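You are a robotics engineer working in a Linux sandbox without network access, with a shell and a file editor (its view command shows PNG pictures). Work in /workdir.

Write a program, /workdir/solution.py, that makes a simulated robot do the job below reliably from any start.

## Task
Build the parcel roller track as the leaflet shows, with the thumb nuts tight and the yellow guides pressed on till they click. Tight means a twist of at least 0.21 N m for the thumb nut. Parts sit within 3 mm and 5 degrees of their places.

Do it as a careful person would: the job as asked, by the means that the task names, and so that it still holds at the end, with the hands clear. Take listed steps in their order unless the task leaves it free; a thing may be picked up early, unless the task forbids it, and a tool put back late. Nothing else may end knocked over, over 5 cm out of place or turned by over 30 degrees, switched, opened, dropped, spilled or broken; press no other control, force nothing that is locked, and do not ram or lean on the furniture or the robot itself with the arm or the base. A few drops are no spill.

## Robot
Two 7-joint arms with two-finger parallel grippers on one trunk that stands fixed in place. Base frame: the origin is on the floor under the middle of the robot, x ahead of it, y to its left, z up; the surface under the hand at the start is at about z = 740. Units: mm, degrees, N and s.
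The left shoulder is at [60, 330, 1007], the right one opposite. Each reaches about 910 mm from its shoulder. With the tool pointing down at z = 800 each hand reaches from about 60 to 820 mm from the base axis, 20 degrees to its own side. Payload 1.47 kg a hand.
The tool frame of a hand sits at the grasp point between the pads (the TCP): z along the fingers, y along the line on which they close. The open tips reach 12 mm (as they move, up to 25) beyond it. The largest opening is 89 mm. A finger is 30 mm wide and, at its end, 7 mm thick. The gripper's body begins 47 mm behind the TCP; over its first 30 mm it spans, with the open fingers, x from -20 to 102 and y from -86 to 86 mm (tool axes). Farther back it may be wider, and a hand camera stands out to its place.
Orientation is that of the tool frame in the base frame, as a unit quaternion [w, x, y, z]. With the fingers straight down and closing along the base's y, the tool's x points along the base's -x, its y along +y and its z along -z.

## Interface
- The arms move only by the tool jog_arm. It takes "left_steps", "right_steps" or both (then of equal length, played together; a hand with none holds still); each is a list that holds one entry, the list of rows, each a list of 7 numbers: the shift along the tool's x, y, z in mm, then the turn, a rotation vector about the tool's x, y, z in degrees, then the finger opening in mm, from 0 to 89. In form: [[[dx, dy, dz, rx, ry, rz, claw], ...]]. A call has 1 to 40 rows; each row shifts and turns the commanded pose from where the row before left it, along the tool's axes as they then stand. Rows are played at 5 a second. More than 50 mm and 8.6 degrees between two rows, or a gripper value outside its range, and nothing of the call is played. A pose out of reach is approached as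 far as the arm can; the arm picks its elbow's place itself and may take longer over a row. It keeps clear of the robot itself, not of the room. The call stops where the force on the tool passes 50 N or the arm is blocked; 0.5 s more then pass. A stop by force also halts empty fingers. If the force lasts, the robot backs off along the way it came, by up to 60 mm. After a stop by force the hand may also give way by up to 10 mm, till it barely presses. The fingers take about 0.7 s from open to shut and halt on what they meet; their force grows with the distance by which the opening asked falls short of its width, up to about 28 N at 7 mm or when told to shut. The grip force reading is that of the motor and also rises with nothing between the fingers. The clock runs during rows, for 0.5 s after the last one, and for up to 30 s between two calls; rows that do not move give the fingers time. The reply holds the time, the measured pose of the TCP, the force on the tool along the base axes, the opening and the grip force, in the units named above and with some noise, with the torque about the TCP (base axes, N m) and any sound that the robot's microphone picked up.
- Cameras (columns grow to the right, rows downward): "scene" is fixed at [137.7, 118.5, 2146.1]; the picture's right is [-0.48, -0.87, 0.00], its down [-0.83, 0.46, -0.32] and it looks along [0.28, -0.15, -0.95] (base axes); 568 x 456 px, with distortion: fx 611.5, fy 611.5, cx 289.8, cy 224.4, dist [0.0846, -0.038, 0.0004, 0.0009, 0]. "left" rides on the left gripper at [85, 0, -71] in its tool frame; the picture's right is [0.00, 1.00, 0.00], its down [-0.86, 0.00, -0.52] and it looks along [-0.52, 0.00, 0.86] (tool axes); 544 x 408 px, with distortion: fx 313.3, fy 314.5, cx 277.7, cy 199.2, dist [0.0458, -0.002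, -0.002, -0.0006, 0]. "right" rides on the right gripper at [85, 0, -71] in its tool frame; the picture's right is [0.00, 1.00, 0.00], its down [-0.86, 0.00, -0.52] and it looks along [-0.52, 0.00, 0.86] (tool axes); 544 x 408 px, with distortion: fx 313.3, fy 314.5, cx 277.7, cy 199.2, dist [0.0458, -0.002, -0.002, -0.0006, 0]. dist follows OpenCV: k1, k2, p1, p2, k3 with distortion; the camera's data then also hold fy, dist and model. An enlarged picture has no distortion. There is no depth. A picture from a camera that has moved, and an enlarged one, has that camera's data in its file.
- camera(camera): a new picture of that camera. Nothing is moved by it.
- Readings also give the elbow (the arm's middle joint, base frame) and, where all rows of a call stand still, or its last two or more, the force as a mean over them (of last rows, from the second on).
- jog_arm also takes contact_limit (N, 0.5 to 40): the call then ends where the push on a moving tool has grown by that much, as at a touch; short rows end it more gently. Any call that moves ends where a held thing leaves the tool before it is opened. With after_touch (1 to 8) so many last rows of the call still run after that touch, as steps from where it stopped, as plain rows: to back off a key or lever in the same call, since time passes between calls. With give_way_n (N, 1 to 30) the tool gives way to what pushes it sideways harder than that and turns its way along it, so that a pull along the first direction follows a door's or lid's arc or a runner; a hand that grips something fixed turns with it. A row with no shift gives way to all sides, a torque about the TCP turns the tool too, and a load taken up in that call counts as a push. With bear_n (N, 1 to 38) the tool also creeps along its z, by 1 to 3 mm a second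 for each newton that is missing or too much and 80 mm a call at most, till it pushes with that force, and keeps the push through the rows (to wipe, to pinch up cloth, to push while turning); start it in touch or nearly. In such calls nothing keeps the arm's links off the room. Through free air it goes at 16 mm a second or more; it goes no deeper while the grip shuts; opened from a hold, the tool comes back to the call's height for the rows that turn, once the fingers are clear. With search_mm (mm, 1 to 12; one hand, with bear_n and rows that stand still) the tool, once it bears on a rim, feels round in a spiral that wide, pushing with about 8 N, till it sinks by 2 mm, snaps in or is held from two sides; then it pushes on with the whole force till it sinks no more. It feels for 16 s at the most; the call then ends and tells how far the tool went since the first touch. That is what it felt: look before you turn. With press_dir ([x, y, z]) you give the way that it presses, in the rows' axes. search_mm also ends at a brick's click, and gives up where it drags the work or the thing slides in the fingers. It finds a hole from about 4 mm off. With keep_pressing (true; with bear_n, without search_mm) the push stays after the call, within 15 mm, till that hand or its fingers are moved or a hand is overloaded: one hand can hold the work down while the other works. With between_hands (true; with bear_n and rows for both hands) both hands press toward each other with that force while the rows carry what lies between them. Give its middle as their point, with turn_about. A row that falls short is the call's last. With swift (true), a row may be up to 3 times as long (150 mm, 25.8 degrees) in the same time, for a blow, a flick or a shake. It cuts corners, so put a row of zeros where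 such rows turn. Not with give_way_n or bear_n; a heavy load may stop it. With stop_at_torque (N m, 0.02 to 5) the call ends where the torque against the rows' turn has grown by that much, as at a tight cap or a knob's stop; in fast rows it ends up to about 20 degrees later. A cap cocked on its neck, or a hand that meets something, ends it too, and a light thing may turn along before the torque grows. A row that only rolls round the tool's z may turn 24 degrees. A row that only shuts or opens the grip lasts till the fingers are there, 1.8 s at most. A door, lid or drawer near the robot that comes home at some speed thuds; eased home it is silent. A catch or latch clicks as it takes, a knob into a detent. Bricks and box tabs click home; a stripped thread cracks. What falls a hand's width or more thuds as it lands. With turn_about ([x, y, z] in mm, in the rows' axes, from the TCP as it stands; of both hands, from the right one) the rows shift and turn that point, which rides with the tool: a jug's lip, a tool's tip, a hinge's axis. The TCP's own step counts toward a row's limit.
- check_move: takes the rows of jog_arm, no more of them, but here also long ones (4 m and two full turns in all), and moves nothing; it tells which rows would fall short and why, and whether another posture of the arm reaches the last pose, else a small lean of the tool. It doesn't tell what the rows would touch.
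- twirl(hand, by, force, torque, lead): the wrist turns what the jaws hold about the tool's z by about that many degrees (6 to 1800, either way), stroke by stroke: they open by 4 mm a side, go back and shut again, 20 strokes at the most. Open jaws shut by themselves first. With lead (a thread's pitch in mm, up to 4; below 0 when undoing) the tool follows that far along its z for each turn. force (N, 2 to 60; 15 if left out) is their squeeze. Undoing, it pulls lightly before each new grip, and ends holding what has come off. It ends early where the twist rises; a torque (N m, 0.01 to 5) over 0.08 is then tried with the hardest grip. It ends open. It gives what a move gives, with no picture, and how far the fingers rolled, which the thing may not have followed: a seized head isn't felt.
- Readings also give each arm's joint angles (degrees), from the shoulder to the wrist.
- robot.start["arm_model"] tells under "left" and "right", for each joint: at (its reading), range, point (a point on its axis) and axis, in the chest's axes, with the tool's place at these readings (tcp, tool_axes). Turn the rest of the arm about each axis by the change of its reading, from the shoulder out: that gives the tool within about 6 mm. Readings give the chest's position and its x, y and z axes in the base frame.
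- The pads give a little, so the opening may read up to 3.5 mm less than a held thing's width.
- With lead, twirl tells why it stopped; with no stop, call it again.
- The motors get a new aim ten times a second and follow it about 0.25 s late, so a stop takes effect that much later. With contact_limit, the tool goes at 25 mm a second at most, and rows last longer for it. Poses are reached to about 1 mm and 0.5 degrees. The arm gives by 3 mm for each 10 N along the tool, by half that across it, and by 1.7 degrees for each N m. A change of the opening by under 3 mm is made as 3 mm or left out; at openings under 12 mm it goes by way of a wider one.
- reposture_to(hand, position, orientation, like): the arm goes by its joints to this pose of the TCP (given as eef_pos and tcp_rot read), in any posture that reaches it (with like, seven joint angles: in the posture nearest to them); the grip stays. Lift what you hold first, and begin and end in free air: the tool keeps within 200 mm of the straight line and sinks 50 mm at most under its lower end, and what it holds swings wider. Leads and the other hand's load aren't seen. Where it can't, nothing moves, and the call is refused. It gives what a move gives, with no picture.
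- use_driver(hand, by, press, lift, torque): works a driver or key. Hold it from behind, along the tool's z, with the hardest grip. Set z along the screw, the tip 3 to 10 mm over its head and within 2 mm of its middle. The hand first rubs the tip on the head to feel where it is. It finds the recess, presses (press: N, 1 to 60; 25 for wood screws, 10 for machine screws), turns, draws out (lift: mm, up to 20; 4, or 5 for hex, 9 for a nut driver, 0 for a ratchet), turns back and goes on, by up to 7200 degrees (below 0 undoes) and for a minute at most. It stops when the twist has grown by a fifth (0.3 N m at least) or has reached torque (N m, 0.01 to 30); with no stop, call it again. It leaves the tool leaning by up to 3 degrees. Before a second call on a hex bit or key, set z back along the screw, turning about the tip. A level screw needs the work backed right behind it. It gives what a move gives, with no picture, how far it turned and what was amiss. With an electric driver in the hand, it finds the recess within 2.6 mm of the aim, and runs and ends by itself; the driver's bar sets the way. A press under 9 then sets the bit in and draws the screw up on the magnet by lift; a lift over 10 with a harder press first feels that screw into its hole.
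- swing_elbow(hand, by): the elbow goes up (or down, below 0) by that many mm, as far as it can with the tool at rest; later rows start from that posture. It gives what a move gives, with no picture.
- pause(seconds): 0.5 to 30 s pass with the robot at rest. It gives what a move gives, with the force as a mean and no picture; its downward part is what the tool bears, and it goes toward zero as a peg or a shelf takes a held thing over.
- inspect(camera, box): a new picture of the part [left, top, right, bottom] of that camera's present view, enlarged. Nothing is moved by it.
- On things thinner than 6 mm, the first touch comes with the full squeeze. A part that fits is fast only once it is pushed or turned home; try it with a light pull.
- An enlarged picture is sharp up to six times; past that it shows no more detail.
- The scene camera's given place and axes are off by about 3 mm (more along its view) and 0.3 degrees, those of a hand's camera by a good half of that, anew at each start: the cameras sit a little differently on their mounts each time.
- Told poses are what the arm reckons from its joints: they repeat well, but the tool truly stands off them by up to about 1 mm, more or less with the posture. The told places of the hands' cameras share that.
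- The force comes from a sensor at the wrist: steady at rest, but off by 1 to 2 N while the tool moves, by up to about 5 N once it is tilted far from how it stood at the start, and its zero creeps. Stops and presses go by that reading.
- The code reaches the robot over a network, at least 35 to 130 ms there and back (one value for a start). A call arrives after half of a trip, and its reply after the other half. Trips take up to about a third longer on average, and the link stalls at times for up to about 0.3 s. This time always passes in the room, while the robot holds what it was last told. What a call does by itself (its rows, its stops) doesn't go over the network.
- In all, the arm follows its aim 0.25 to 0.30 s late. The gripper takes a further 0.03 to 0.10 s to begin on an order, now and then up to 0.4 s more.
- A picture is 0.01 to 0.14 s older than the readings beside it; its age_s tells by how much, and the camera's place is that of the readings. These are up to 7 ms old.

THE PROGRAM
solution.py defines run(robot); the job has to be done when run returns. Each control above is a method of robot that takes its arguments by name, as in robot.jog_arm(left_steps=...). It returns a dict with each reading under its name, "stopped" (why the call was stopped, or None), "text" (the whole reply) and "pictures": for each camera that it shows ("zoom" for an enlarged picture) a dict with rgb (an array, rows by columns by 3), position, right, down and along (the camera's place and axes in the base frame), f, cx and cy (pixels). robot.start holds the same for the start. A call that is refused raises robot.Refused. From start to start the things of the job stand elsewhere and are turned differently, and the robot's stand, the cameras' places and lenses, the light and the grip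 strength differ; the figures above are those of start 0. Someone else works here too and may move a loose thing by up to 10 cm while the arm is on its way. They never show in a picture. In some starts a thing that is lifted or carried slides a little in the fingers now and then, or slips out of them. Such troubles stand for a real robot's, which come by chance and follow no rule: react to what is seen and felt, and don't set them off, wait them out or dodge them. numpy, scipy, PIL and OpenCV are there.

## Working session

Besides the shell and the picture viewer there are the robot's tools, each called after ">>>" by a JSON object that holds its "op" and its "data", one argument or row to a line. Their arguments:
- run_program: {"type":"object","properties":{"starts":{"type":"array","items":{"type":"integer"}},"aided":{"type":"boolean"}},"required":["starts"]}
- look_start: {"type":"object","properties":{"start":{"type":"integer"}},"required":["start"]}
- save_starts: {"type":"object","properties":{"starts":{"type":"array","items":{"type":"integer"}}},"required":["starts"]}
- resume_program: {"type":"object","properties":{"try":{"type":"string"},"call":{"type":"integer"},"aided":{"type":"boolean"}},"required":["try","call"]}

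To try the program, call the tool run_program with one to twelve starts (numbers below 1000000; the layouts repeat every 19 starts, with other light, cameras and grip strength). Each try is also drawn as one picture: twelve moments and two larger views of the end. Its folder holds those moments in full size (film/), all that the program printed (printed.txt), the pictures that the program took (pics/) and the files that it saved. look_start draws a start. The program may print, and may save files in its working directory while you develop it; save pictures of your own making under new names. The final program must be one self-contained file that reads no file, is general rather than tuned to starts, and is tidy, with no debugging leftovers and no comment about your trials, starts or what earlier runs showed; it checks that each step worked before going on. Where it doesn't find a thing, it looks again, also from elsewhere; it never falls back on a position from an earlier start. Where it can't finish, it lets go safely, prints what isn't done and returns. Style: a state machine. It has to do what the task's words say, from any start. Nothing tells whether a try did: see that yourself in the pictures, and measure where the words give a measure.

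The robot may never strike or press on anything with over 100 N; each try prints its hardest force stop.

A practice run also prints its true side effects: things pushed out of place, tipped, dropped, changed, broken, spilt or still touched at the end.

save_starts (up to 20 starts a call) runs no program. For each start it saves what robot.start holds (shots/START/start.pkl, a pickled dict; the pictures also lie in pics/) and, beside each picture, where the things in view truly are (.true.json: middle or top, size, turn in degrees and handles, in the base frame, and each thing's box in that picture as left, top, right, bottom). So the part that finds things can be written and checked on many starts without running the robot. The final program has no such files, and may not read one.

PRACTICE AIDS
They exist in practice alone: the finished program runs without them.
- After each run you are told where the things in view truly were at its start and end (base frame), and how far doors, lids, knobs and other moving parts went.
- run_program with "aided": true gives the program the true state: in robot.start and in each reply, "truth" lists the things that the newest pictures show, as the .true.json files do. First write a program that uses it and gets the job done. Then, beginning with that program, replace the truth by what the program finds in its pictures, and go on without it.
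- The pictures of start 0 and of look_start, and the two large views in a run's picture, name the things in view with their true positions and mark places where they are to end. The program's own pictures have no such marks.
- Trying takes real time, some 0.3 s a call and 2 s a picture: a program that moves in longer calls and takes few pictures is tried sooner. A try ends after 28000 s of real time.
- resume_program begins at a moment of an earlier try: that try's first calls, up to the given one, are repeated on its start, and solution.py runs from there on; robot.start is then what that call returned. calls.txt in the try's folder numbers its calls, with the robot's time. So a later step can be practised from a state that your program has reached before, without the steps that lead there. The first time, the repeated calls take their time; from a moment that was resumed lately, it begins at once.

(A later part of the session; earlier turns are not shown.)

```bash
cd /workdir/dev && cat src/40_arm.py src/50_plan.py
```

```text
# --------------------------------------------------------------------------------------------
# Arms
# --------------------------------------------------------------------------------------------

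DOWN = turn(x=180)
WIDE_OPEN = 89.0
ARM_STRETCH, WRIST_OFFSET, WRIST_TO_TCP, ROLL_LIMIT = 640.0, 76.0, 247.0, 150.0
GIVE_DOWN, GIVE_ACROSS = 0.4, 0.15      # mm per N
TOUCH, TUG = 3.0, 7.0                   # N
PARK_JOINTS, WORK_JOINTS = [-30, -10, 0, 130, 0, 60, 0], [0, 0, 0, 120, 0, 60, 0]


class Trouble(Exception):
    """A step did not work; the job has to look at the table again."""


def tool_pose(position, heading, lean=0.0):
    """Fingers down and the camera toward heading; lean tips the fingers toward the camera's side."""
    return shift(*position) @ turn(z=heading) @ DOWN @ turn(y=lean)


class Arm:
    """One arm with its gripper and camera. aim is the pose last commanded."""

    def __init__(self, robot, side):
        self.robot, self.side, self.reading = robot, side, robot.start
        chest = make_pose(robot.start["chest position"], np.transpose(robot.start["chest axes"]))
        self.shoulder = place(chest, robot.start["arm_model"][side]["point"][0])
        outward = math.copysign(1.0, self.shoulder[1])
        self.park_pose = tool_pose(self.shoulder + (200, 190 * outward, -7), 30 * outward)
        self.aim, self.opening = self.pose, self.width
        self.mount_fix, self.clicks = None, 0
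        self.lens = self.corrected(View(robot.start["pictures"][side]))

    @property
    def pose(self):
        w, x, y, z = self.reading[self.side + "_tcp_rot"]
        return make_pose(self.reading[self.side + "_eef_pos"],
                         Rotation.from_quat([x, y, z, w]).as_matrix())

    @property
    def width(self):
        return float(self.reading[self.side + "_width"])

    @property
    def force(self):
        return np.array(self.reading[self.side + "_contact_force"], float)

    @property
    def torque(self):
        return np.array(self.reading[self.side + "_wrist_torque"], float)

    @property
    def parked(self):
        return apart(self.aim, self.park_pose) < 20

    @property
    def twisted(self):
        """Whether the shoulder has swung round toward the end of its range."""
        return abs(self.reading[self.side + "_joint angles"][0]) > 110

    @property
    def grips(self):
        """Whether the fingers are shut on something."""
        return self.opening == 0 and self.width > 3

    def azimuth(self, point):
        return heading_of(point - self.shoulder)

    def slack(self, tool):
        """By how many mm the pose lies within reach; below 0 it does not."""
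        wrist = tool[:3, 3] - WRIST_TO_TCP * tool[:3, 2] - self.shoulder
        x, y, z = wrist @ tool[:3, :3]
        if abs(math.degrees(math.atan2(y, x))) > ROLL_LIMIT:
            return -100.0
        return ARM_STRETCH - math.hypot(z, math.hypot(x, y) - WRIST_OFFSET)

    def drawn_in(self, tool):
        """The pose, moved toward the shoulder by as much as it lies out of reach."""
        back = np.clip(1.5 * (3 - self.slack(tool)), 0, 30)
        return shift(*place(turn(z=self.azimuth(tool[:3, 3])), (-back, 0, 0))) @ tool

    def strain(self, tool):
        """A cost for working at the pose and just above it; infinite out of reach."""
        slack = min(self.slack(tool), self.slack(raised(tool, 50)) + 4)
        if slack < 5:
            return math.inf
        return max(30 - slack, 0) / 15 + abs(wrap(heading_of(tool[:3, 0]) - self.azimuth(tool[:3, 3]))) / 120

    def path(self, start, end, shares):
        """Poses on the line from start to end; the camera swings round the far side of the wrist."""
        ends = []
        for pose in (start, end):
            axis = np.cross((0, 0, -1), pose[:3, 2])
            angle = math.degrees(math.atan2(np.linalg.norm(axis), -pose[2, 2]))
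            tilt = axis * angle / max(np.linalg.norm(axis), 1e-12)
            outward = self.azimuth(pose[:3, 3])
            heading = outward + wrap(heading_of((turn(*-tilt) @ pose)[:3, 0]) - outward)
            ends.append(np.r_[pose[:3, 3], tilt, heading])
        return [twist(mix[:6]) @ turn(z=mix[6]) @ DOWN
                for mix in (ends[0] + share * (ends[1] - ends[0]) for share in shares)]

    def eased(self, start, end, step):
        """One pose per row, at most step apart, that starts and ends gently."""
        coarse = self.path(start, end, np.linspace(0, 1, 9))
        swing = sum(np.linalg.norm(untwist(invert(a) @ b)[3:]) for a, b in zip(coarse, coarse[1:]))
        needed = max(apart(start, end) / step, swing / 7.8)
        for count in itertools.count(1):
            rank = np.arange(1, count + 1)
            sizes = np.minimum(0.4 * np.minimum(rank, rank[::-1]), 1.0)
            if sizes.sum() >= needed:
                return self.path(start, end, sizes.cumsum() / sizes.sum())

    def rows_to(self, poses, opening=None):
        """The rows that lead through the poses; they become the aim."""
        self.opening = self.opening if opening is None else float(opening)
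        rows = []
        for pose in poses:
            rows.append([*untwist(invert(self.aim) @ pose).round(5).tolist(), self.opening])
            self.aim = pose
        return rows

    def play(self, rows, **options):
        """Plays the rows. Returns whether a touch that was asked for ended them."""
        for first in range(0, len(rows), 40):
            steps = {self.side + "_steps": [rows[first:first + 40]]}
            self.reading = self.robot.jog_arm(**steps, **options)
            self.clicks += bool(re.search("heard.*(snap|click)", self.reading["text"]))
            why = self.reading["stopped"]
            if why and options and "as was asked" in why:
                return True
            if why:
                self.aim = self.pose
                raise Trouble(f"the {self.side} arm stopped: {why}")
        return False

    def move(self, *stations, opening=None, step=45.0):
        """Goes through free air by way of the stations. The fingers move once it has left the first."""
        rows = []
        for station in stations:
            if not np.allclose(station, self.aim):
                rows += self.rows_to([*self.eased(self.aim, station, step), station])
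            self.opening = self.opening if opening is None else float(opening)
        self.play(rows or self.rows_to([self.aim] * 2))
        miss = untwist(invert(self.aim) @ self.pose)
        if np.linalg.norm(miss[:3]) > 6 or np.linalg.norm(miss[3:]) > 3:
            if np.linalg.norm(self.force) < TUG:
                self.aim = self.pose
            raise Trouble(f"the {self.side} arm fell short")
        self.aim = self.aim @ twist(miss * (1.0 if np.linalg.norm(miss[:3]) > 1.8 else 0.2))

    def feel(self, offset, limit, step=3.0):
        """Shifts the tool by offset until something pushes back. Returns whether it did."""
        start, offset = self.aim, np.asarray(offset, float)
        count = math.ceil(np.linalg.norm(offset) / step)
        rows = self.rows_to([shift(*offset * k / count) @ start for k in range(1, count + 1)])
        touched = self.play(rows, contact_limit=limit)
        if touched:
            gone = (self.pose[:3, 3] - start[:3, 3]) @ offset / (offset @ offset)
            self.aim = shift(*offset * gone) @ start
        return touched

    def tug(self, height):
        """Lifts what is held by height, gently. Returns whether it came, and was not held fast."""
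        return not self.feel((0, 0, height), TUG + max(self.force[2], 0.0))

    def press(self, force):
        """From a touch, pushes down up to this force and eases off. Returns whether it clicked.

        It gives up where the fingers begin to slide off.
        """
        start, idle, clicks = self.pose, self.force, self.clicks
        for _ in range(25):
            push = self.force - idle
            if self.clicks > clicks or push[2] >= force or math.dist(start[:2, 3], self.pose[:2, 3]) > 3:
                break
            down = np.clip(GIVE_DOWN * (force - push[2]), 1.5, 4.0)
            self.play(self.rows_to([shift(*GIVE_ACROSS * push[:2], -down) @ self.aim] * 3))
        self.play(self.rows_to([*self.eased(self.aim, self.pose, 20), self.pose]))
        return self.clicks > clicks

    def set_fingers(self, opening):
        self.play(self.rows_to([self.aim] * 2, opening))

    def reposture(self, pose, like):
        x, y, z, w = Rotation.from_matrix(pose[:3, :3]).as_quat().tolist()
        self.reading = self.robot.reposture_to(hand=self.side, position=pose[:3, 3].tolist(),
                                               orientation=[w, x, y, z], like=like)
        self.aim = pose if apart(pose, self.pose) < 3 else self.pose

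    def gate(self, azimuth):
        """A high pose well out from the shoulder, by which the arm leaves and enters its park.

        It goes between the two by its joints; a straight line so near the shoulder would twist it.
        """
        return tool_pose(place(shift(*self.shoulder[:2], 960) @ turn(z=azimuth), (480, 0, 0)), azimuth)

    def park(self):
        if not self.parked:
            self.reposture(self.park_pose, PARK_JOINTS)

    def unpark(self, azimuth):
        if self.parked:
            self.reposture(self.gate(azimuth), WORK_JOINTS)

    def corrected(self, view):
        """The view of its camera, with the camera's mount corrected and the fingers masked."""
        if self.mount_fix is not None:
            view.pose = view.pose @ self.mount_fix
        view.blind |= view.mask([place(self.pose, corners) for corners in finger_blocks(self.width)])
        return view

    def picture(self):
        return self.robot.camera(camera=self.side)["pictures"][self.side]

    def look(self):
        return self.corrected(View(self.picture()))

    def vantage(self, centre, ahead, aside, height, heading):
        """The tool's pose for a wide view of the table; aside and heading count toward its own side."""
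        outward = np.sign(self.shoulder[1])
        return tool_pose(centre + (ahead, outward * aside, height), outward * heading, 33)

    def overview(self, vantage):
        """From its park, takes an enlarged view at the vantage and goes back."""
        self.reposture(vantage, WORK_JOINTS)
        view = self.corrected(enlarged_view(self.robot, self.side))
        self.park()
        return view

    def calibrate(self):
        """Finds how the camera truly sits, from how it sees the open fingers over several grounds."""
        views = []
        for lean, azimuth in itertools.product((40, 20), (-20, 0, 20)):
            self.unpark(azimuth)
            self.move(self.gate(azimuth) @ turn(y=lean), opening=WIDE_OPEN)
            views.append(View(self.picture()))
            views[-1].pose = camera = invert(self.pose) @ views[-1].pose
            if len(views) % 3 == 0 and (fit := fit_finger_tips(views)).match > WELL_SEEN:
                self.mount_fix = invert(camera) @ CAMERA_TILT @ invert(fit.pose) @ camera
                break
        self.move(self.gate(azimuth))
        self.park()

    def viewpoint(self, corners, heading):
        """The best tool pose from which the camera sees all the corners, or None."""
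        centre, found = corners.mean(axis=0), []
        outward = self.azimuth(centre)
        for way, lean, distance in itertools.product(
                (outward, *(heading + 45 * k for k in range(-4, 4))),
                (0, 15, 30, 45), (170, 210, 250, 300, 360)):
            tool = tool_pose((0, 0, 0), way, lean)
            camera = tool @ CAMERA_IN_TOOL
            ray = camera[:3, :3] @ (0, -0.1, 1)
            tool[:3, 3] = centre - distance * ray - camera[:3, 3]
            self.lens.pose = tool @ CAMERA_IN_TOOL
            if (tool[2, 3] > 850 and self.slack(tool) > 3
                    and self.lens.shows(self.lens.pixel(corners), 14).all()):
                cost = distance / 100 + abs(wrap(way - heading)) / 45 + abs(lean - 10) / 25
                found.append((cost, tool))
        return min(found, key=lambda entry: entry[0])[1] if found else None


def enlarged_view(robot, camera):
    """A camera's whole picture, put together from enlarged parts."""
    whole = robot.camera(camera=camera)["pictures"][camera]
    height, width = whole["rgb"].shape[:2]
    boxes = [[round(left * width), round(top * height),
              round((left + 0.375) * width), round((top + 0.375) * height)]
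             for left, top in itertools.product((0.0, 0.3125, 0.625), repeat=2)]
    return stitch(whole, [robot.inspect(camera=camera, box=box)["pictures"]["zoom"] for box in boxes])
# --------------------------------------------------------------------------------------------
# Planning
# --------------------------------------------------------------------------------------------

LEANS = (0, 10, -10, 20, -20, 30, 45, 60)
RELEASE_GAP = 6.0                       # by which the fingers open to let go
MEETING = shift(450, 0, 950)            # where one hand passes a part to the other
STROKE, THREAD_PITCH = 70.0, 1.25


@dataclass
class Plan:
    """How an arm takes a part, and where the part is to go."""
    arm: Arm
    part: Part
    grip: np.ndarray        # the tool's pose
    goal: np.ndarray        # the part's pose
    cost: float
    opening: float = WIDE_OPEN

    @property
    def held(self):
        return invert(self.grip) @ self.part.pose


def tilt_of(tool):
    return angle_between(tool[:3, 2], (0, 0, -1))


def grip_pose(lie, pose, spot, flip=0, lean=0):
    """The tool's pose that grips a part at a spot along its x."""
    inset = 5.0
    return (pose @ shift(spot, 0, lie.shape.high[2] - lie.depth + inset) @ turn(z=flip) @ DOWN
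            @ turn(y=lean) @ shift(z=inset - tip_reach(lie.width)))


def unrolled(pose):
    """The pose turned about its x until its y is level."""
    return pose @ turn(x=-math.degrees(math.atan2(pose[2, 1], pose[2, 2])))


def grips(arm, part, table):
    """The ways in which the arm can grip the part, as plans without a goal."""
    lie = part.lie
    for way in range(0, 180, 30) if lie.is_round else (0,):
        turned = replace(part, pose=unrolled(part.pose @ turn(z=way)))
        for spot, flip, lean in itertools.product(lie.spots, (0, 180), LEANS):
            grip = grip_pose(lie, turned.pose, spot, flip, lean)
            failures = sum(apart(grip, failed) < 18 and abs(grip[:3, 1] @ failed[:3, 1]) > 0.95
                           for failed in table.failed_grips)
            cost = arm.strain(grip) + abs(spot) / 22 + abs(lean) / 15 + 0.5 * arm.parked + 3 * failures
            if lie is GUIDE.upright and not shows_guide_end(grip @ CAMERA_IN_TOOL, turned.pose):
                cost += 4
            if cost < math.inf:
                yield Plan(arm, turned, grip, None, cost)


def make_room(plan, things, goal_things=None):
    """Sets the plan's opening and lifts its grip so that the hand is clear. Returns whether it is."""
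    lie, lean = plan.part.lie, math.asin(min(1.0, abs(plan.held[2, 0])))
    least = max(0.0, overlap([(lie.shape, plan.part.pose)], place(plan.grip, hand_points(lie.width + 7)), 2.5))
    if goal_things:
        hand = place(plan.goal @ invert(plan.held), hand_points(lie.width + RELEASE_GAP))
        least = max(least, overlap(goal_things, hand, 0.5) / max(goal_rise(plan), 1e-3))
    for gap, spare in ((20, 6), (13, 6), (8, 6), (8, 0)):
        hands = np.vstack([hand_points(lie.width + more) for more in (0, gap, gap + spare)])
        lift = max(least, overlap(things, place(plan.grip, hands), 1.0))
        if lift <= 15 * math.sin(lean) + 2:
            plan.grip, plan.opening = raised(plan.grip, lift), lie.width + gap
            plan.cost += lift / 4 + (spare == 0)
            return True
    return False


def goal_rise(plan):
    """How much higher the hand stands at the goal for each mm that it grips higher."""
    return float(plan.goal[2, :3] @ plan.part.pose[2, :3])


def cheapest(plans, is_clear, tries=150):
    """The cheapest of the plans that is clear. The test may add to a plan's cost."""
    best = None
    for plan in sorted(plans, key=lambda plan: plan.cost)[:tries]:
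        if best and plan.cost >= best.cost:
            break
        if is_clear(plan) and (not best or plan.cost < best.cost):
            best = plan
    return best


def carry_cost(arm, grip, tool):
    if tilt_of(tool) > 50:
        return math.inf
    return arm.strain(tool) + tilt_of(tool) / 30 + angle_between(grip[:3, 0], tool[:3, 0]) / 180


def plan_carry(arms, part, goals, table):
    """The best plan that takes the part to one of the goals, which are (cost, pose) pairs."""
    plans = []
    for plan in (plan for arm in arms for plan in grips(arm, part, table)):
        to_tool = invert(plan.held)
        for cost, goal in goals:
            cost += plan.cost + carry_cost(plan.arm, plan.grip, goal @ to_tool)
            if cost < math.inf:
                plans.append(replace(plan, goal=goal, cost=cost))
    things = table.things(but=part)
    return cheapest(plans, lambda plan: make_room(plan, things, things))


def slot_goals(table, slot):
    """The poses in which a part may be brought to the slot.

    To gain reach, a long one may come a little rolled about its foot.
    """
    seat = raised(table.bed @ table.seat(slot), slot.kind.proud)
    foot = shift(z=slot.kind.upright.shape.low[2] + 2)
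    ways = range(0, 360, 30) if slot.kind is NUT else (0, 180)
    rolls = np.arange(-15, 15.1, 1.5) if slot.kind.is_long else (0,)
    return [(abs(roll) / 4 + roll ** 2 / 20, seat @ turn(z=way) @ foot @ turn(x=roll) @ invert(foot))
            for way in ways for roll in rolls]


def mat_goals(table, part, tipped=False, count=8):
    """Poses on free spots of the mat, near where both arms reach. tipped stands the part's x up."""
    shape, goals = part.lie.shape, []
    reach = shape.size.max() / 2
    half = (reach + 8, 40) if part.kind.is_long else (reach + 25, reach + 25)
    room = block(*(np.linspace(-h, h, round(h / 3)) for h in half), (0.5,))
    foot = room[[0, -1]].clip(-140, 140)
    height = shape.high[0 if tipped else 2]
    things = table.things(but=part)
    spots = [(apart(spot, MEETING @ shift(z=-200)) / 100 + way / 30, spot) for x, y, way in
             itertools.product(range(-400, 401, 15), range(-190, 100, 20), (0, 90))
             for spot in [table.room @ shift(x, y, MAT_Z - BED_Z) @ turn(z=way)]]
    for cost, spot in sorted(spots, key=lambda entry: entry[0]):
        on_mat = within(MAT_RANGES, place(invert(table.room) @ spot, foot)).all()
        if on_mat and overlap(things, place(spot, room), 0.0) <= 0:
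            goals += [(cost, raised(spot, height) @ turn(z=way) @ turn(y=-90 * tipped))
                      for way in ((0, 180) if part.kind.is_long else range(0, 360, 45))]
            count -= 1
        if not count:
            break
    return goals


def plan_set_down(arm, part, held, goals, table):
    """The best of the goals for a part that is in the hand already, or None."""
    plans = [Plan(arm, part, goal @ invert(held), goal, cost + carry_cost(arm, arm.aim, goal @ invert(held)))
             for cost, goal in goals]
    hand, things = hand_points(round(part.lie.width + RELEASE_GAP)), table.things()
    best = cheapest([plan for plan in plans if plan.cost < math.inf],
                    lambda plan: overlap(things, place(plan.grip, hand), 0.0) < 1.5)
    return best.goal if best else None


def taker_grip(part, pose, spot):
    """The upright pose of a part held at the meeting, and the other hand's grip beside spot."""
    upright = pose @ turn(x=part.lie.roll)
    along = (pose @ shift(spot))[:3, 3] - pose[:3, 3]
    spot = -math.copysign(75, along @ upright[:3, 0])
    return upright, grip_pose(part.kind.upright, upright, spot, 0 if upright[0, 0] > 0 else 180)


def plan_turn_over(arms, part, table):
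    """The best plan by which one hand offers a long part so that the other gets it upright."""
    plans = []
    for giver, taker in (arms, arms[::-1]):
        roll = -math.copysign(part.lie.roll / 2, giver.shoulder[1])
        for plan, way in itertools.product(grips(giver, part, table), (0, 180)):
            goal = MEETING @ turn(x=roll) @ turn(z=way)
            offer, spot = goal @ invert(plan.held), invert(plan.held)[0, 3]
            upright, take = taker_grip(part, goal, spot)
            if (abs(spot) > 56 and upright[2, 2] > -0.1 and offer[0, 0] > 0.9
                    and min(giver.slack(offer), taker.slack(take)) > 20):
                plans.append(replace(plan, goal=goal, cost=plan.cost - abs(spot) / 20))
    things = table.things(but=part)
    return cheapest(plans, lambda plan: make_room(plan, things))


def plan_stroke(arms, point, table, slot):
    """The arm and the tool's pose, in mid stroke, for turning a nut that is gripped at point.

    The fingers close across the rail; where the reach is short the tool leans outward.
    """
    plans = []
    for arm, way, tilt in itertools.product(arms, (0, 180), (0, 4, 8, 12, 16)):
        outward = turn(z=arm.azimuth(point))
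        tool = (shift(*point) @ outward @ turn(y=-tilt) @ invert(outward)
                @ turn(z=heading_of(table.bed[:3, 0]) + way) @ DOWN @ shift(z=-21.3))
        strain = max(arm.strain(tool @ turn(z=end * STROKE / 2)) for end in (-1, 1))
        if strain < math.inf:
            plans.append(Plan(arm, None, tool, None, strain + tilt / 4 + arm.parked))
    things = table.things(but=slot)
    return cheapest(plans, lambda plan: overlap(things, place(plan.grip, hand_points(42)), 0.0) <= 0)


def plan_press(arms, point, table, slot):
    """The arm and the tool's pose for pressing on point with the tips of the shut fingers."""
    plans = []
    for arm, lean in itertools.product(arms, (0, 10, 20, 30, 40)):
        tool = tool_pose(point, arm.azimuth(point), lean) @ shift(14 * (lean > 0), 0, -tip_reach(0))
        if arm.strain(tool) < math.inf:
            plans.append(Plan(arm, None, tool, None, arm.strain(tool) + lean / 10 + arm.parked))
    things = table.things(but=slot)
    return cheapest(plans, lambda plan: overlap(things, place(plan.grip, hand_points(0)), 0.0) <= 0)


def route(arm, target, points, things, margin, level=0.0):
    """Stations up, across and down, as low as lets the tool's points pass over the things."""
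    level = max(level, min(arm.aim[2, 3], target[2, 3]))
    count = 3 + round(apart(arm.aim, target) / 12 + angle_between(arm.aim[:3, 0], target[:3, 0]) / 5)
    while True:
        ends = [arm.drawn_in(raised(pose, level - pose[2, 3])) if level > pose[2, 3] else pose
                for pose in (arm.aim, target)]
        swept = np.vstack([place(pose, points) for pose in arm.path(*ends, np.linspace(0, 1, count))])
        lift = overlap(things, swept, margin)
        if lift <= 0:
            return [*ends, target]
        level += lift + 1


def peck_offsets(kind):
    """Small offsets from a place at which to feel for it, the nearest first."""
    steps = {tuple(np.multiply(k, np.sign(kind.pecks))) for k in itertools.product(range(-2, 3), repeat=3)}
    nearest = sorted(steps, key=lambda k: (np.square(k) @ (0.8, 0.9, 1), k))[:13]
    return [shift(x, y) @ turn(z=angle) for x, y, angle in np.multiply(nearest, kind.pecks)]
```

```bash
cd /workdir/dev && cat src/60_job.py
```

```text
# --------------------------------------------------------------------------------------------
# The job
# --------------------------------------------------------------------------------------------

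MOST_TROUBLES, MOST_TRIES, MOST_STROKES = 24, 12, 48
FREE_AIR_Z = 885.0          # a hand above this is clear of the track and all parts
WORK_X = 650.0              # how far ahead the bed is looked for first
SWING = 5.0                 # by which a carried part may turn between the pads
VANTAGES = ((-210, 250, 510, 0), (-140, 430, 380, 20), (-140, 90, 380, -20))
TIGHT = 0.31                # N m, with a margin over the 0.21 asked for
TORQUE_RISE = 0.006          # N m per degree, once a thumb nut bears on its rail
OUT_OF_PLACE = "may have left its seat"


class State(Enum):
    CALIBRATE = auto()      # find how the hand cameras sit
    FIND_BED = auto()       # find the bed, and with it the mat
    CHECK_BED = auto()      # look at it closely
    SURVEY = auto()         # find the loose parts
    CHOOSE = auto()         # take the next place in the leaflet's order, and a part for it
    LOOK = auto()           # look at that part closely
    APPROACH = auto()       # plan, and bring the open hand over it
    GRIP = auto()
    TURN_OVER = auto()      # pass a long part that lay the wrong way up to the other hand
    SET_DOWN = auto()       # put it on the mat, to take it anew
    PLACE = auto()          # bring it to its place and feel it in
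    CHECK = auto()          # see that it sits there
    TIGHTEN = auto()
    PRESS = auto()
    REVIEW = auto()         # look over the whole track after a step of the leaflet
    RECOVER = auto()        # let go and get clear after a trouble
    END = auto()


def squared(held):
    """A part's pose in the tool frame once the pads have centred and aligned it."""
    x = held[:3, 0] * (1, 0, 1) / math.hypot(held[0, 0], held[2, 0])
    y = np.array([0.0, math.copysign(1.0, held[1, 1]), 0.0])
    return make_pose(held[:3, 3] * (1, 0, 1), np.c_[x, y, np.cross(x, y)])


class Job:
    """The state machine. Each state is the method of its name, and returns the next state."""

    def __init__(self, robot):
        self.robot = robot
        self.arms = [Arm(robot, side) for side in ("right", "left")]
        self.arm = self.arms[0]         # the one at work; the other is parked
        self.table, self.bed_known = None, False
        self.slot = self.part = self.plan = self.close_up = self.after_grip = None
        self.held = None                # the pose of self.part in the tool frame while it is held
        self.phantoms, self.reviewed = [], set()
        self.troubles = 0

    def run(self):
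        state = State.CALIBRATE
        while state is not State.END:
            state = self.step(state)
        slots = self.table.slots if self.table else make_slots()
        left = [f"the {slot.kind.name} of place {number} {slot.doubt or 'is not fitted'}"
                for number, slot in enumerate(slots, 1) if slot.doubt or not slot.done]
        print("Not done: " + "; ".join(left) if left else "The roller track is built.")

    def step(self, state):
        try:
            return getattr(self, state.name.lower())()
        except (Trouble, self.robot.Refused) as trouble:
            print(f"Trouble in {state.name}: {trouble}")
            self.troubles += 1
            for arm in self.arms:
                if not isinstance(trouble, Trouble):
                    arm.aim = arm.pose
            if self.troubles > MOST_TROUBLES + 3:
                return State.END
            carrying = self.held is not None and self.arm.grips
            return State.SET_DOWN if carrying and state is not State.SET_DOWN else State.RECOVER

    # ---- moving and looking ----

    def go(self, arm, target, opening=None):
        """Takes the arm and its load to the target, over all that is in the way."""
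        if arm is not self.arm:
            self.park()
            self.arm = arm
        arm.unpark(arm.azimuth(target[:3, 3]))
        things = self.table.things() if self.table else []
        points = np.vstack([hand_points(round(width)) for width in (arm.width, opening or arm.width)])
        if self.held is None:
            level = FREE_AIR_Z - 15 if math.dist(arm.aim[:2, 3], target[:2, 3]) > 120 else 0
            arm.move(*route(arm, target, points, things, 12, level), opening=opening)
        else:
            points = np.vstack([points, *(place(turn(y=swing) @ self.held, self.part.lie.shape.skin)
                                          for swing in (-SWING, SWING))])
            arm.move(*route(arm, target, points, things, 9), step=30)

    def park(self):
        arm = self.arm
        try:
            if not arm.parked:
                self.go(arm, arm.gate(arm.azimuth(arm.aim[:3, 3])), WIDE_OPEN)
        except Trouble:
            if arm.pose[2, 3] < FREE_AIR_Z:
                raise
        arm.park()

    def view_of(self, corners, arm, heading=None):
        """A hand camera's view of the corners; that arm's if it can get there."""
        for arm in sorted(self.arms, key=lambda other: other is not arm):
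            way = heading_of(arm.aim[:3, 0]) if heading is None else heading
            tool = arm.viewpoint(corners, way)
            if tool is not None:
                self.go(arm, tool, WIDE_OPEN)
                return arm.look()
        raise Trouble("no hand camera can see the place")

    def nearer_arm(self, point):
        return min(self.arms, key=lambda arm: math.dist(arm.shoulder, point))

    def overviews(self):
        """Sets of views of the whole table: both hands' from several places, then the scene camera's."""
        self.park()
        for arm in self.arms:
            arm.park()
        centre = self.table.room[:3, 3] if self.table else np.array([WORK_X, 0.0, BED_Z])
        for spot in VANTAGES:
            poses = {arm: arm.vantage(centre, *spot) for arm in self.arms}
            yield (arm.overview(pose) for arm, pose in poses.items() if arm.slack(pose) > 5)
        yield [enlarged_view(self.robot, "scene")]

    def locate_track(self, view, least=SEEN):
        """Updates the bed's pose from a hand camera's view of it and its rails."""
        table = self.table
        others = table.laid(NUT, GUIDE, STOP)
        if self.held is not None:
            others.append((self.part.lie.shape, self.arm.pose @ self.held))
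        prior = on_mat(table.bed)
        rough = search([view], table.track, prior, (5, 5, 0, 0, 0, 1.25), others)
        fit = refine([view], table.track, rough, (1.7, 1.7, 0.7, 0.01, 0.01, 0.4), others, prior)
        self.bed_known = fit.match > least
        if not self.bed_known:
            raise Trouble("the bed is not where it was")
        table.bed = fit.pose

    def locate_held(self, view):
        """Updates how the part sits in the fingers. Returns whether the view shows it there."""
        fit = fit_held_guide if self.part.kind is GUIDE else fit_held
        pose = fit(view, self.part.lie, self.arm.pose @ self.held)
        if pose is not None:
            self.held = invert(self.arm.pose) @ pose
        return pose is not None

    def locate_laid(self, view, slot):
        """The pose, in the bed's frame, in which the view shows the slot's part; or None."""
        table, shape = self.table, slot.kind.upright.shape
        others, expected = table.assembly(but=slot), table.bed @ slot.found
        spans = (15 if slot.kind is GUIDE else 6, 6, 0, 0, 0, 30 if slot.kind is NUT else 2)
        near, astray = (refine([view], shape, pose, (1, 1, 1, 0.1, 1, 10), others)
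                        for pose in (expected, search([view], shape, expected, spans, others)))
        fit = astray if astray.match > near.match + 0.03 else near
        return invert(table.bed) @ fit.pose if fit.match > SEEN else None

    def make_plan(self):
        """How to take the part, and the state that follows the grip."""
        part, table = self.part, self.table
        if part.lie is part.kind.upright:
            plan, after = plan_carry(self.arms, part, slot_goals(table, self.slot), table), State.PLACE
        elif part.kind.is_long:
            plan, after = plan_turn_over(self.arms, part, table), State.TURN_OVER
        else:
            plan, after = plan_carry(self.arms, part, mat_goals(table, part, True), table), State.SET_DOWN
        if plan is None:
            plan, after = plan_carry(self.arms, part, mat_goals(table, part), table), State.SET_DOWN
        return plan, after

    def update_part(self, part):
        self.table.loose = [part] + [other for other in self.table.loose if other is not self.part
                                     and not (other.kind is part.kind and clash(other, part))]
        self.part = part

    def let_go(self):
        self.arm.set_fingers(round(self.part.lie.width + RELEASE_GAP))
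        self.held = None

    def leave_in(self, slot, fast):
        """Lets go of the part in the slot; fast tells whether it has caught there."""
        self.let_go()
        self.slot, slot.engaged = slot, fast
        self.table.record(slot, raised(self.table.seat(slot), slot.kind.proud))
        return State.CHECK

    def take_again(self, found, why):
        """Counts the slot's part as loose again, where it was found."""
        slot, table = self.slot, self.table
        print(f"The {slot.kind.name} {why}; it is taken again.")
        table.loose.append(Part(slot.kind, slot.kind.upright, table.bed @ found))
        table.record(slot, None)
        return State.CHOOSE

    def finish_slot(self):
        kind, self.slot.done = self.slot.kind, True
        if kind in self.reviewed or not all(slot.done for slot in self.table.slots_of(kind)):
            return State.CHOOSE
        return State.REVIEW

    # ---- states ----

    def calibrate(self):
        for arm in self.arms:
            arm.park()
        for arm in self.arms[::-1]:
            self.arm = arm
            arm.calibrate()
        return State.FIND_BED

    def find_bed(self):
        for view in itertools.chain.from_iterable(self.overviews()):
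            seen = find_track(view, self.table.built() if self.table else BED)
            if seen is not None:
                self.table = self.table or Table(seen)
                self.table.bed = seen
                return State.CHECK_BED
        raise Trouble("the bed is nowhere to be seen")

    def check_bed(self):
        table = self.table
        view = self.view_of(place(table.bed, BED.box), self.arm, 0)
        table.bed = search([view], table.built(), on_mat(table.bed), (28, 28, 0, 0, 0, 4))
        self.locate_track(view, PLAINLY_SEEN)
        if self.slot is None:
            table.room = on_mat(table.bed)
        return State.SURVEY

    def survey(self):
        table, found = self.table, []
        wanted = [slot.kind for slot in table.slots if slot.found is None]
        for views in self.overviews() if wanted else ():
            found = find_parts(list(views), table, self.phantoms, found)
            if sum(sureness > PLAINLY_SEEN for sureness, _ in found) == len(wanted):
                break
        table.loose = [part for _, part in found]
        if wanted and not any(part.kind is wanted[0] for part in table.loose):
            self.phantoms, self.troubles = [], self.troubles + MOST_TROUBLES // 3
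            raise Trouble(f"no {wanted[0].name} is to be seen")
        return State.CHOOSE

    def choose(self):
        table = self.table
        slot = self.slot = next((slot for slot in table.slots if not slot.done), None)
        if slot is None or (slot.tries >= MOST_TRIES and not slot.engaged):
            self.park()
            return State.END
        if slot.tries >= MOST_TRIES:
            slot.doubt = "may not be fast"
            return self.finish_slot()
        slot.tries += 1
        if self.arm.twisted:
            self.park()
        if slot.found is not None:
            return State.CHECK
        self.part = table.part_for(slot)
        return State.LOOK if self.part else State.SURVEY

    def look(self):
        guess, kind, table = self.part, self.part.kind, self.table
        plan, _ = self.make_plan()
        arm = plan.arm if plan else self.nearer_arm(guess.pose[:3, 3])
        heading = heading_of(plan.grip[:3, 0]) if plan else 0
        heading += 100 * sum(apart(phantom.pose, guess.pose) < 30 for phantom in self.phantoms)
        view = self.view_of(place(guess.pose, guess.lie.shape.box), arm, heading)
        part, fit = fit_best(view, kind, look_alikes(kind, guess.pose), table, True)
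        if fit.match < PLAINLY_SEEN:
            paint_out_assembly(view, table)
            nearby = bar_candidates(view, kind.paint, kind.bar, guess.pose, [(-240, 240)] * 2, 3)
            part, fit = fit_best(view, kind, [*(pose for _, pose in nearby), guess.pose], table, True)
        if fit.match < SEEN or not table.spans(part):
            self.phantoms.append(guess)
            raise Trouble(f"the {kind.name} is not where it seemed to be")
        self.close_up = view
        self.update_part(fit_closely([view], part, table))
        return State.APPROACH if apart(part.pose, guess.pose) < 25 else State.CHOOSE

    def approach(self):
        part = self.part
        plan, self.after_grip = self.make_plan()
        if plan is None:
            self.table.awkward.append(part.pose)
            raise Trouble(f"no hand can get at the {part.kind.name}")
        self.go(plan.arm, raised(plan.grip, part.lie.depth + 40), plan.opening)
        view, shape, others = plan.arm.look(), part.lie.shape, self.table.assembly()
        rough = search([view], shape, part.pose, (5, 5, 0, 0, 0, 2), others)
        fit = refine([view], shape, rough, (3, *LEVEL_SPREAD[1:]), others)
        if fit.match < SEEN:
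            return State.CHOOSE
        self.update_part(fit_closely([self.close_up, view], replace(part, pose=fit.pose), self.table))
        if self.part.lie is not part.lie or apart(self.part.pose, part.pose) > 6:
            return State.CHOOSE
        moved = unrolled(self.part.pose) @ invert(unrolled(part.pose))
        if part.lie.is_round or angle_between(moved[:3, 0], (1, 0, 0)) > 90:
            moved = shift(*self.part.pose[:3, 3] - part.pose[:3, 3])
        self.plan = replace(plan, grip=moved @ plan.grip, part=replace(plan.part, pose=moved @ plan.part.pose))
        return State.GRIP

    def grip(self):
        arm, plan, part = self.arm, self.plan, self.part
        above = part.lie.depth + 5
        self.table.failed_grips.append(plan.grip)
        arm.move(raised(plan.grip, above))
        if arm.feel((0, 0, -above), TOUCH + 1, step=4) and arm.pose[2, 3] > plan.grip[2, 3] + 4:
            raise Trouble(f"the fingers met something on their way to the {part.kind.name}")
        arm.set_fingers(0)
        if not -4.5 < arm.width - part.lie.width < 3:
            width = arm.width
            arm.set_fingers(plan.opening)
            raise Trouble(f"the fingers shut to {width} mm on the {part.kind.name}")
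        self.table.failed_grips.pop()
        self.held = squared(invert(arm.pose) @ plan.part.pose)
        self.table.loose.remove(part)
        if part.kind is ROLLER and not self.table.over_bed(part.pose[:3, 3]):
            self.table.chocks.append(levelled(part.pose))
        if arm.tug(12):
            return self.after_grip
        for slot in self.table.empty_slots(part.kind):
            if apart(part.pose, self.table.bed @ slot.home) < 10:
                return self.leave_in(slot, fast=True)
        self.let_go()
        self.table.awkward.append(part.pose)
        raise Trouble(f"the {part.kind.name} is held fast")

    def turn_over(self):
        giver, part = self.arm, self.part
        taker = next(arm for arm in self.arms if arm is not giver)
        offer = self.plan.goal @ invert(self.held)
        giver.move(raised(giver.aim, 70), step=30)
        giver.move(offer, step=30)
        if not self.locate_held(giver.look()) and not giver.grips:
            raise Trouble(f"the {part.kind.name} has left the fingers")
        upright, take = taker_grip(part, giver.pose @ self.held, invert(self.held)[0, 3])
        ready = take @ shift(z=-70)
        try:
            taker.unpark(0)
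            taker.move(ready, opening=45)
            taker.move(take @ shift(z=-30))
            if taker.feel(30 * take[:3, 2], TOUCH + 1):
                raise Trouble(f"the other hand bumped into the {part.kind.name}")
            taker.set_fingers(0)
            if not -4.5 < taker.width - part.kind.upright.width < 3:
                raise Trouble(f"the other hand missed the {part.kind.name}")
        except Trouble:
            taker.set_fingers(45)
            taker.move(taker.aim @ shift(z=-70), taker.gate(0))
            taker.park()
            raise
        self.part, self.arm = Part(part.kind, part.kind.upright, upright), taker
        self.held, self.plan = squared(invert(taker.pose) @ upright), None
        giver.set_fingers(50)
        giver.move(giver.aim @ shift(z=-70), giver.gate(0))
        giver.park()
        return State.SET_DOWN

    def set_down(self):
        arm, part, table = self.arm, self.part, self.table
        if not arm.tug(12):
            raise Trouble(f"the {part.kind.name} is held fast")
        tipped = self.plan is not None and abs(self.plan.goal[2, 0]) > 0.9
        goal = plan_set_down(arm, part, self.held, mat_goals(table, part, tipped), table)
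        if goal is None:
            raise Trouble(f"there is no room to set the {part.kind.name} down")
        self.go(arm, raised(goal, 25) @ invert(self.held))
        above = 8 if self.locate_held(arm.look()) else 25
        arm.move(raised(goal, above) @ invert(self.held))
        arm.feel((0, 0, -above - 12), TOUCH, step=2)
        self.let_go()
        table.loose.append(Part(part.kind, part.kind.upright, goal @ turn(y=90)) if tipped
                           else replace(part, pose=goal))
        grip = arm.aim
        arm.move(raised(grip, 45))
        if self.after_grip is State.PLACE:
            table.failed_grips.append(grip)
            self.park()
        return State.CHOOSE if self.bed_known else State.FIND_BED

    def place(self):
        arm, slot, table, kind = self.arm, self.slot, self.table, self.slot.kind
        in_bed = invert(table.bed) @ self.plan.goal
        leeway = 3.2 + kind.upright.shape.high[1] * abs(in_bed[2, 1]) * (kind is not ROLLER)
        self.go(arm, raised(self.plan.goal, kind.entry + 10) @ invert(self.held))
        for peck in peck_offsets(kind):
            view = arm.look()
            if not self.locate_held(view):
                raise Trouble(f"the {kind.name} is not in the fingers as it was")
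            self.locate_track(view)
            tool = table.bed @ in_bed @ peck @ invert(self.held)
            hand = place(tool, hand_points(round(kind.upright.width + RELEASE_GAP)))
            if arm.slack(tool) < 0 or overlap(table.things(), hand, 0.0) > 2:
                raise Trouble(f"the {kind.name} has slid too far in the fingers")
            arm.move(raised(tool, kind.entry + 4), step=20)
            touched = arm.feel((0, 0, -kind.entry - 14), TOUCH, step=2)
            clicked = touched and kind.bedding > 0 and arm.press(kind.bedding)
            if clicked or (touched and arm.pose[2, 3] - tool[2, 3] < leeway):
                return self.leave_in(slot, fast=clicked)
            if not arm.tug(max(tool[2, 3] + kind.entry + 10 - arm.aim[2, 3], 6)):
                return self.leave_in(slot, fast=True)
        raise Trouble(f"the {kind.name} does not go into its place")

    def check(self):
        slot, table, kind = self.slot, self.table, self.slot.kind
        view = self.view_of(place(table.bed @ slot.found, kind.upright.shape.box), self.arm)
        self.locate_track(view)
        found = self.locate_laid(view, slot)
        sideways, high, angle = table.misfit(slot, found)
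        if sideways < 2.3 and high < kind.proud + 3.3 and angle < (2 if kind.is_long else 6):
            table.record(slot, found)
        elif not slot.engaged:
            return self.take_again(slot.found if found is None else found, "does not sit in its place")
        if kind is NUT:
            return State.TIGHTEN
        return State.PRESS if kind.push else self.finish_slot()

    def tighten(self):
        slot, table = self.slot, self.table
        height = float(np.clip(slot.found[2, 3] - slot.home[2, 3], 0, NUT.proud))
        point = place(table.bed @ slot.home, (0, 0, NUT.upright.shape.high[2] - 7 + height))
        plan = plan_stroke(self.arms, point, table, slot)
        if plan is None:
            raise Trouble("no hand can turn the thumb nut")
        arm, middle, opening = plan.arm, plan.grip, 42
        self.go(arm, raised(middle @ turn(z=-STROKE / 2), 25), opening)
        if arm.feel((0, 0, -25), TOUCH + 1, step=4):
            raise Trouble("the fingers met something on their way to the thumb nut")
        arm.set_fingers(opening)
        idle_force, idle_torque, slot.engaged = arm.force, arm.torque, True
        stroke, turned, strokes = STROKE, 0.0, 0
        while strokes < MOST_STROKES:
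            rows = []
            for _ in range(3 if height > 1.5 else 1):
                sink = min(height, THREAD_PITCH * stroke / 360)
                height, middle, strokes = height - sink, raised(middle, -sink), strokes + 1
                arc = [middle @ turn(z=angle) for angle in np.linspace(0, stroke, 4) - STROKE / 2]
                back = [middle @ turn(z=angle) for angle in np.linspace(turned, 0, 4)[1:] - STROKE / 2]
                rows += arm.rows_to([arm.aim, *back], opening) + arm.rows_to([*arc, arc[-1]], 0)
                turned = stroke
            arm.play(rows + arm.rows_to([arm.aim]))
            if not -4.5 < arm.width - NUT.upright.width < 5:
                slot.engaged = False
                raise Trouble("the thumb nut is not between the fingers")
            force = arm.force - idle_force
            torque = (arm.torque - idle_torque + np.cross(arm.pose[:3, 3] - point, force) / 1000)[2]
            if torque >= TIGHT:
                arm.set_fingers(opening)
                slot.found = slot.home
                return self.finish_slot()
            stroke = min(STROKE, 28 + (TIGHT - torque) / TORQUE_RISE)
            middle = shift(*GIVE_ACROSS / 2 * force[:2]) @ middle
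        arm.set_fingers(opening)
        return self.take_again(slot.found, "does not get tight")

    def press(self):
        slot, table, kind = self.slot, self.table, self.slot.kind
        top = place(table.bed @ slot.found, (0, 0, kind.upright.shape.high[2]))
        plan = plan_press(self.arms, top, table, slot)
        if plan is None:
            raise Trouble(f"no hand can press on the {kind.name}")
        arm = plan.arm
        self.go(arm, raised(plan.grip, 20), 0)
        if not arm.feel((0, 0, -30), TOUCH, step=2):
            raise Trouble(f"the {kind.name} is not under the fingers")
        slot.engaged |= arm.press(kind.push)
        high = arm.pose[2, 3] - plan.grip[2, 3] + slot.found[2, 3] - slot.home[2, 3]
        arm.move(raised(arm.aim, 25))
        if not slot.engaged and (kind is GUIDE or high > 2.8):
            return self.take_again(slot.found, "has not gone home")
        slot.found = raised(slot.found, slot.home[2, 3] - slot.found[2, 3])
        return self.finish_slot()

    def review(self):
        table, kind = self.table, self.slot.kind
        view = self.view_of(place(table.bed, BED.box), self.arm, 0)
        self.locate_track(view)
        self.reviewed.add(kind)
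        for slot in table.slots:
            if slot.found is not None:
                found = self.locate_laid(view, slot)
                sideways, high, angle = table.misfit(slot, found)
                if sideways < 3 and high < 3 and angle < 5:
                    slot.doubt = slot.doubt.replace(OUT_OF_PLACE, "")
                    if slot.kind is RAIL and kind is NUT:
                        table.record(slot, found)
                elif slot.kind is kind:
                    slot.done = False
                else:
                    slot.doubt = OUT_OF_PLACE
        return State.CHOOSE

    def recover(self):
        arm = self.arm
        if self.held is not None and arm.grips:
            arm.feel((0, 0, TABLE_Z - arm.aim[2, 3]), TOUCH, step=4)
        self.held = None
        arm.set_fingers(min(round(arm.width + RELEASE_GAP), WIDE_OPEN))
        self.park()
        if self.troubles > MOST_TROUBLES:
            return State.END
        if self.table is None:
            return State.CALIBRATE
        return State.CHECK_BED if self.bed_known else State.FIND_BED


def run(robot):
    Job(robot).run()
```

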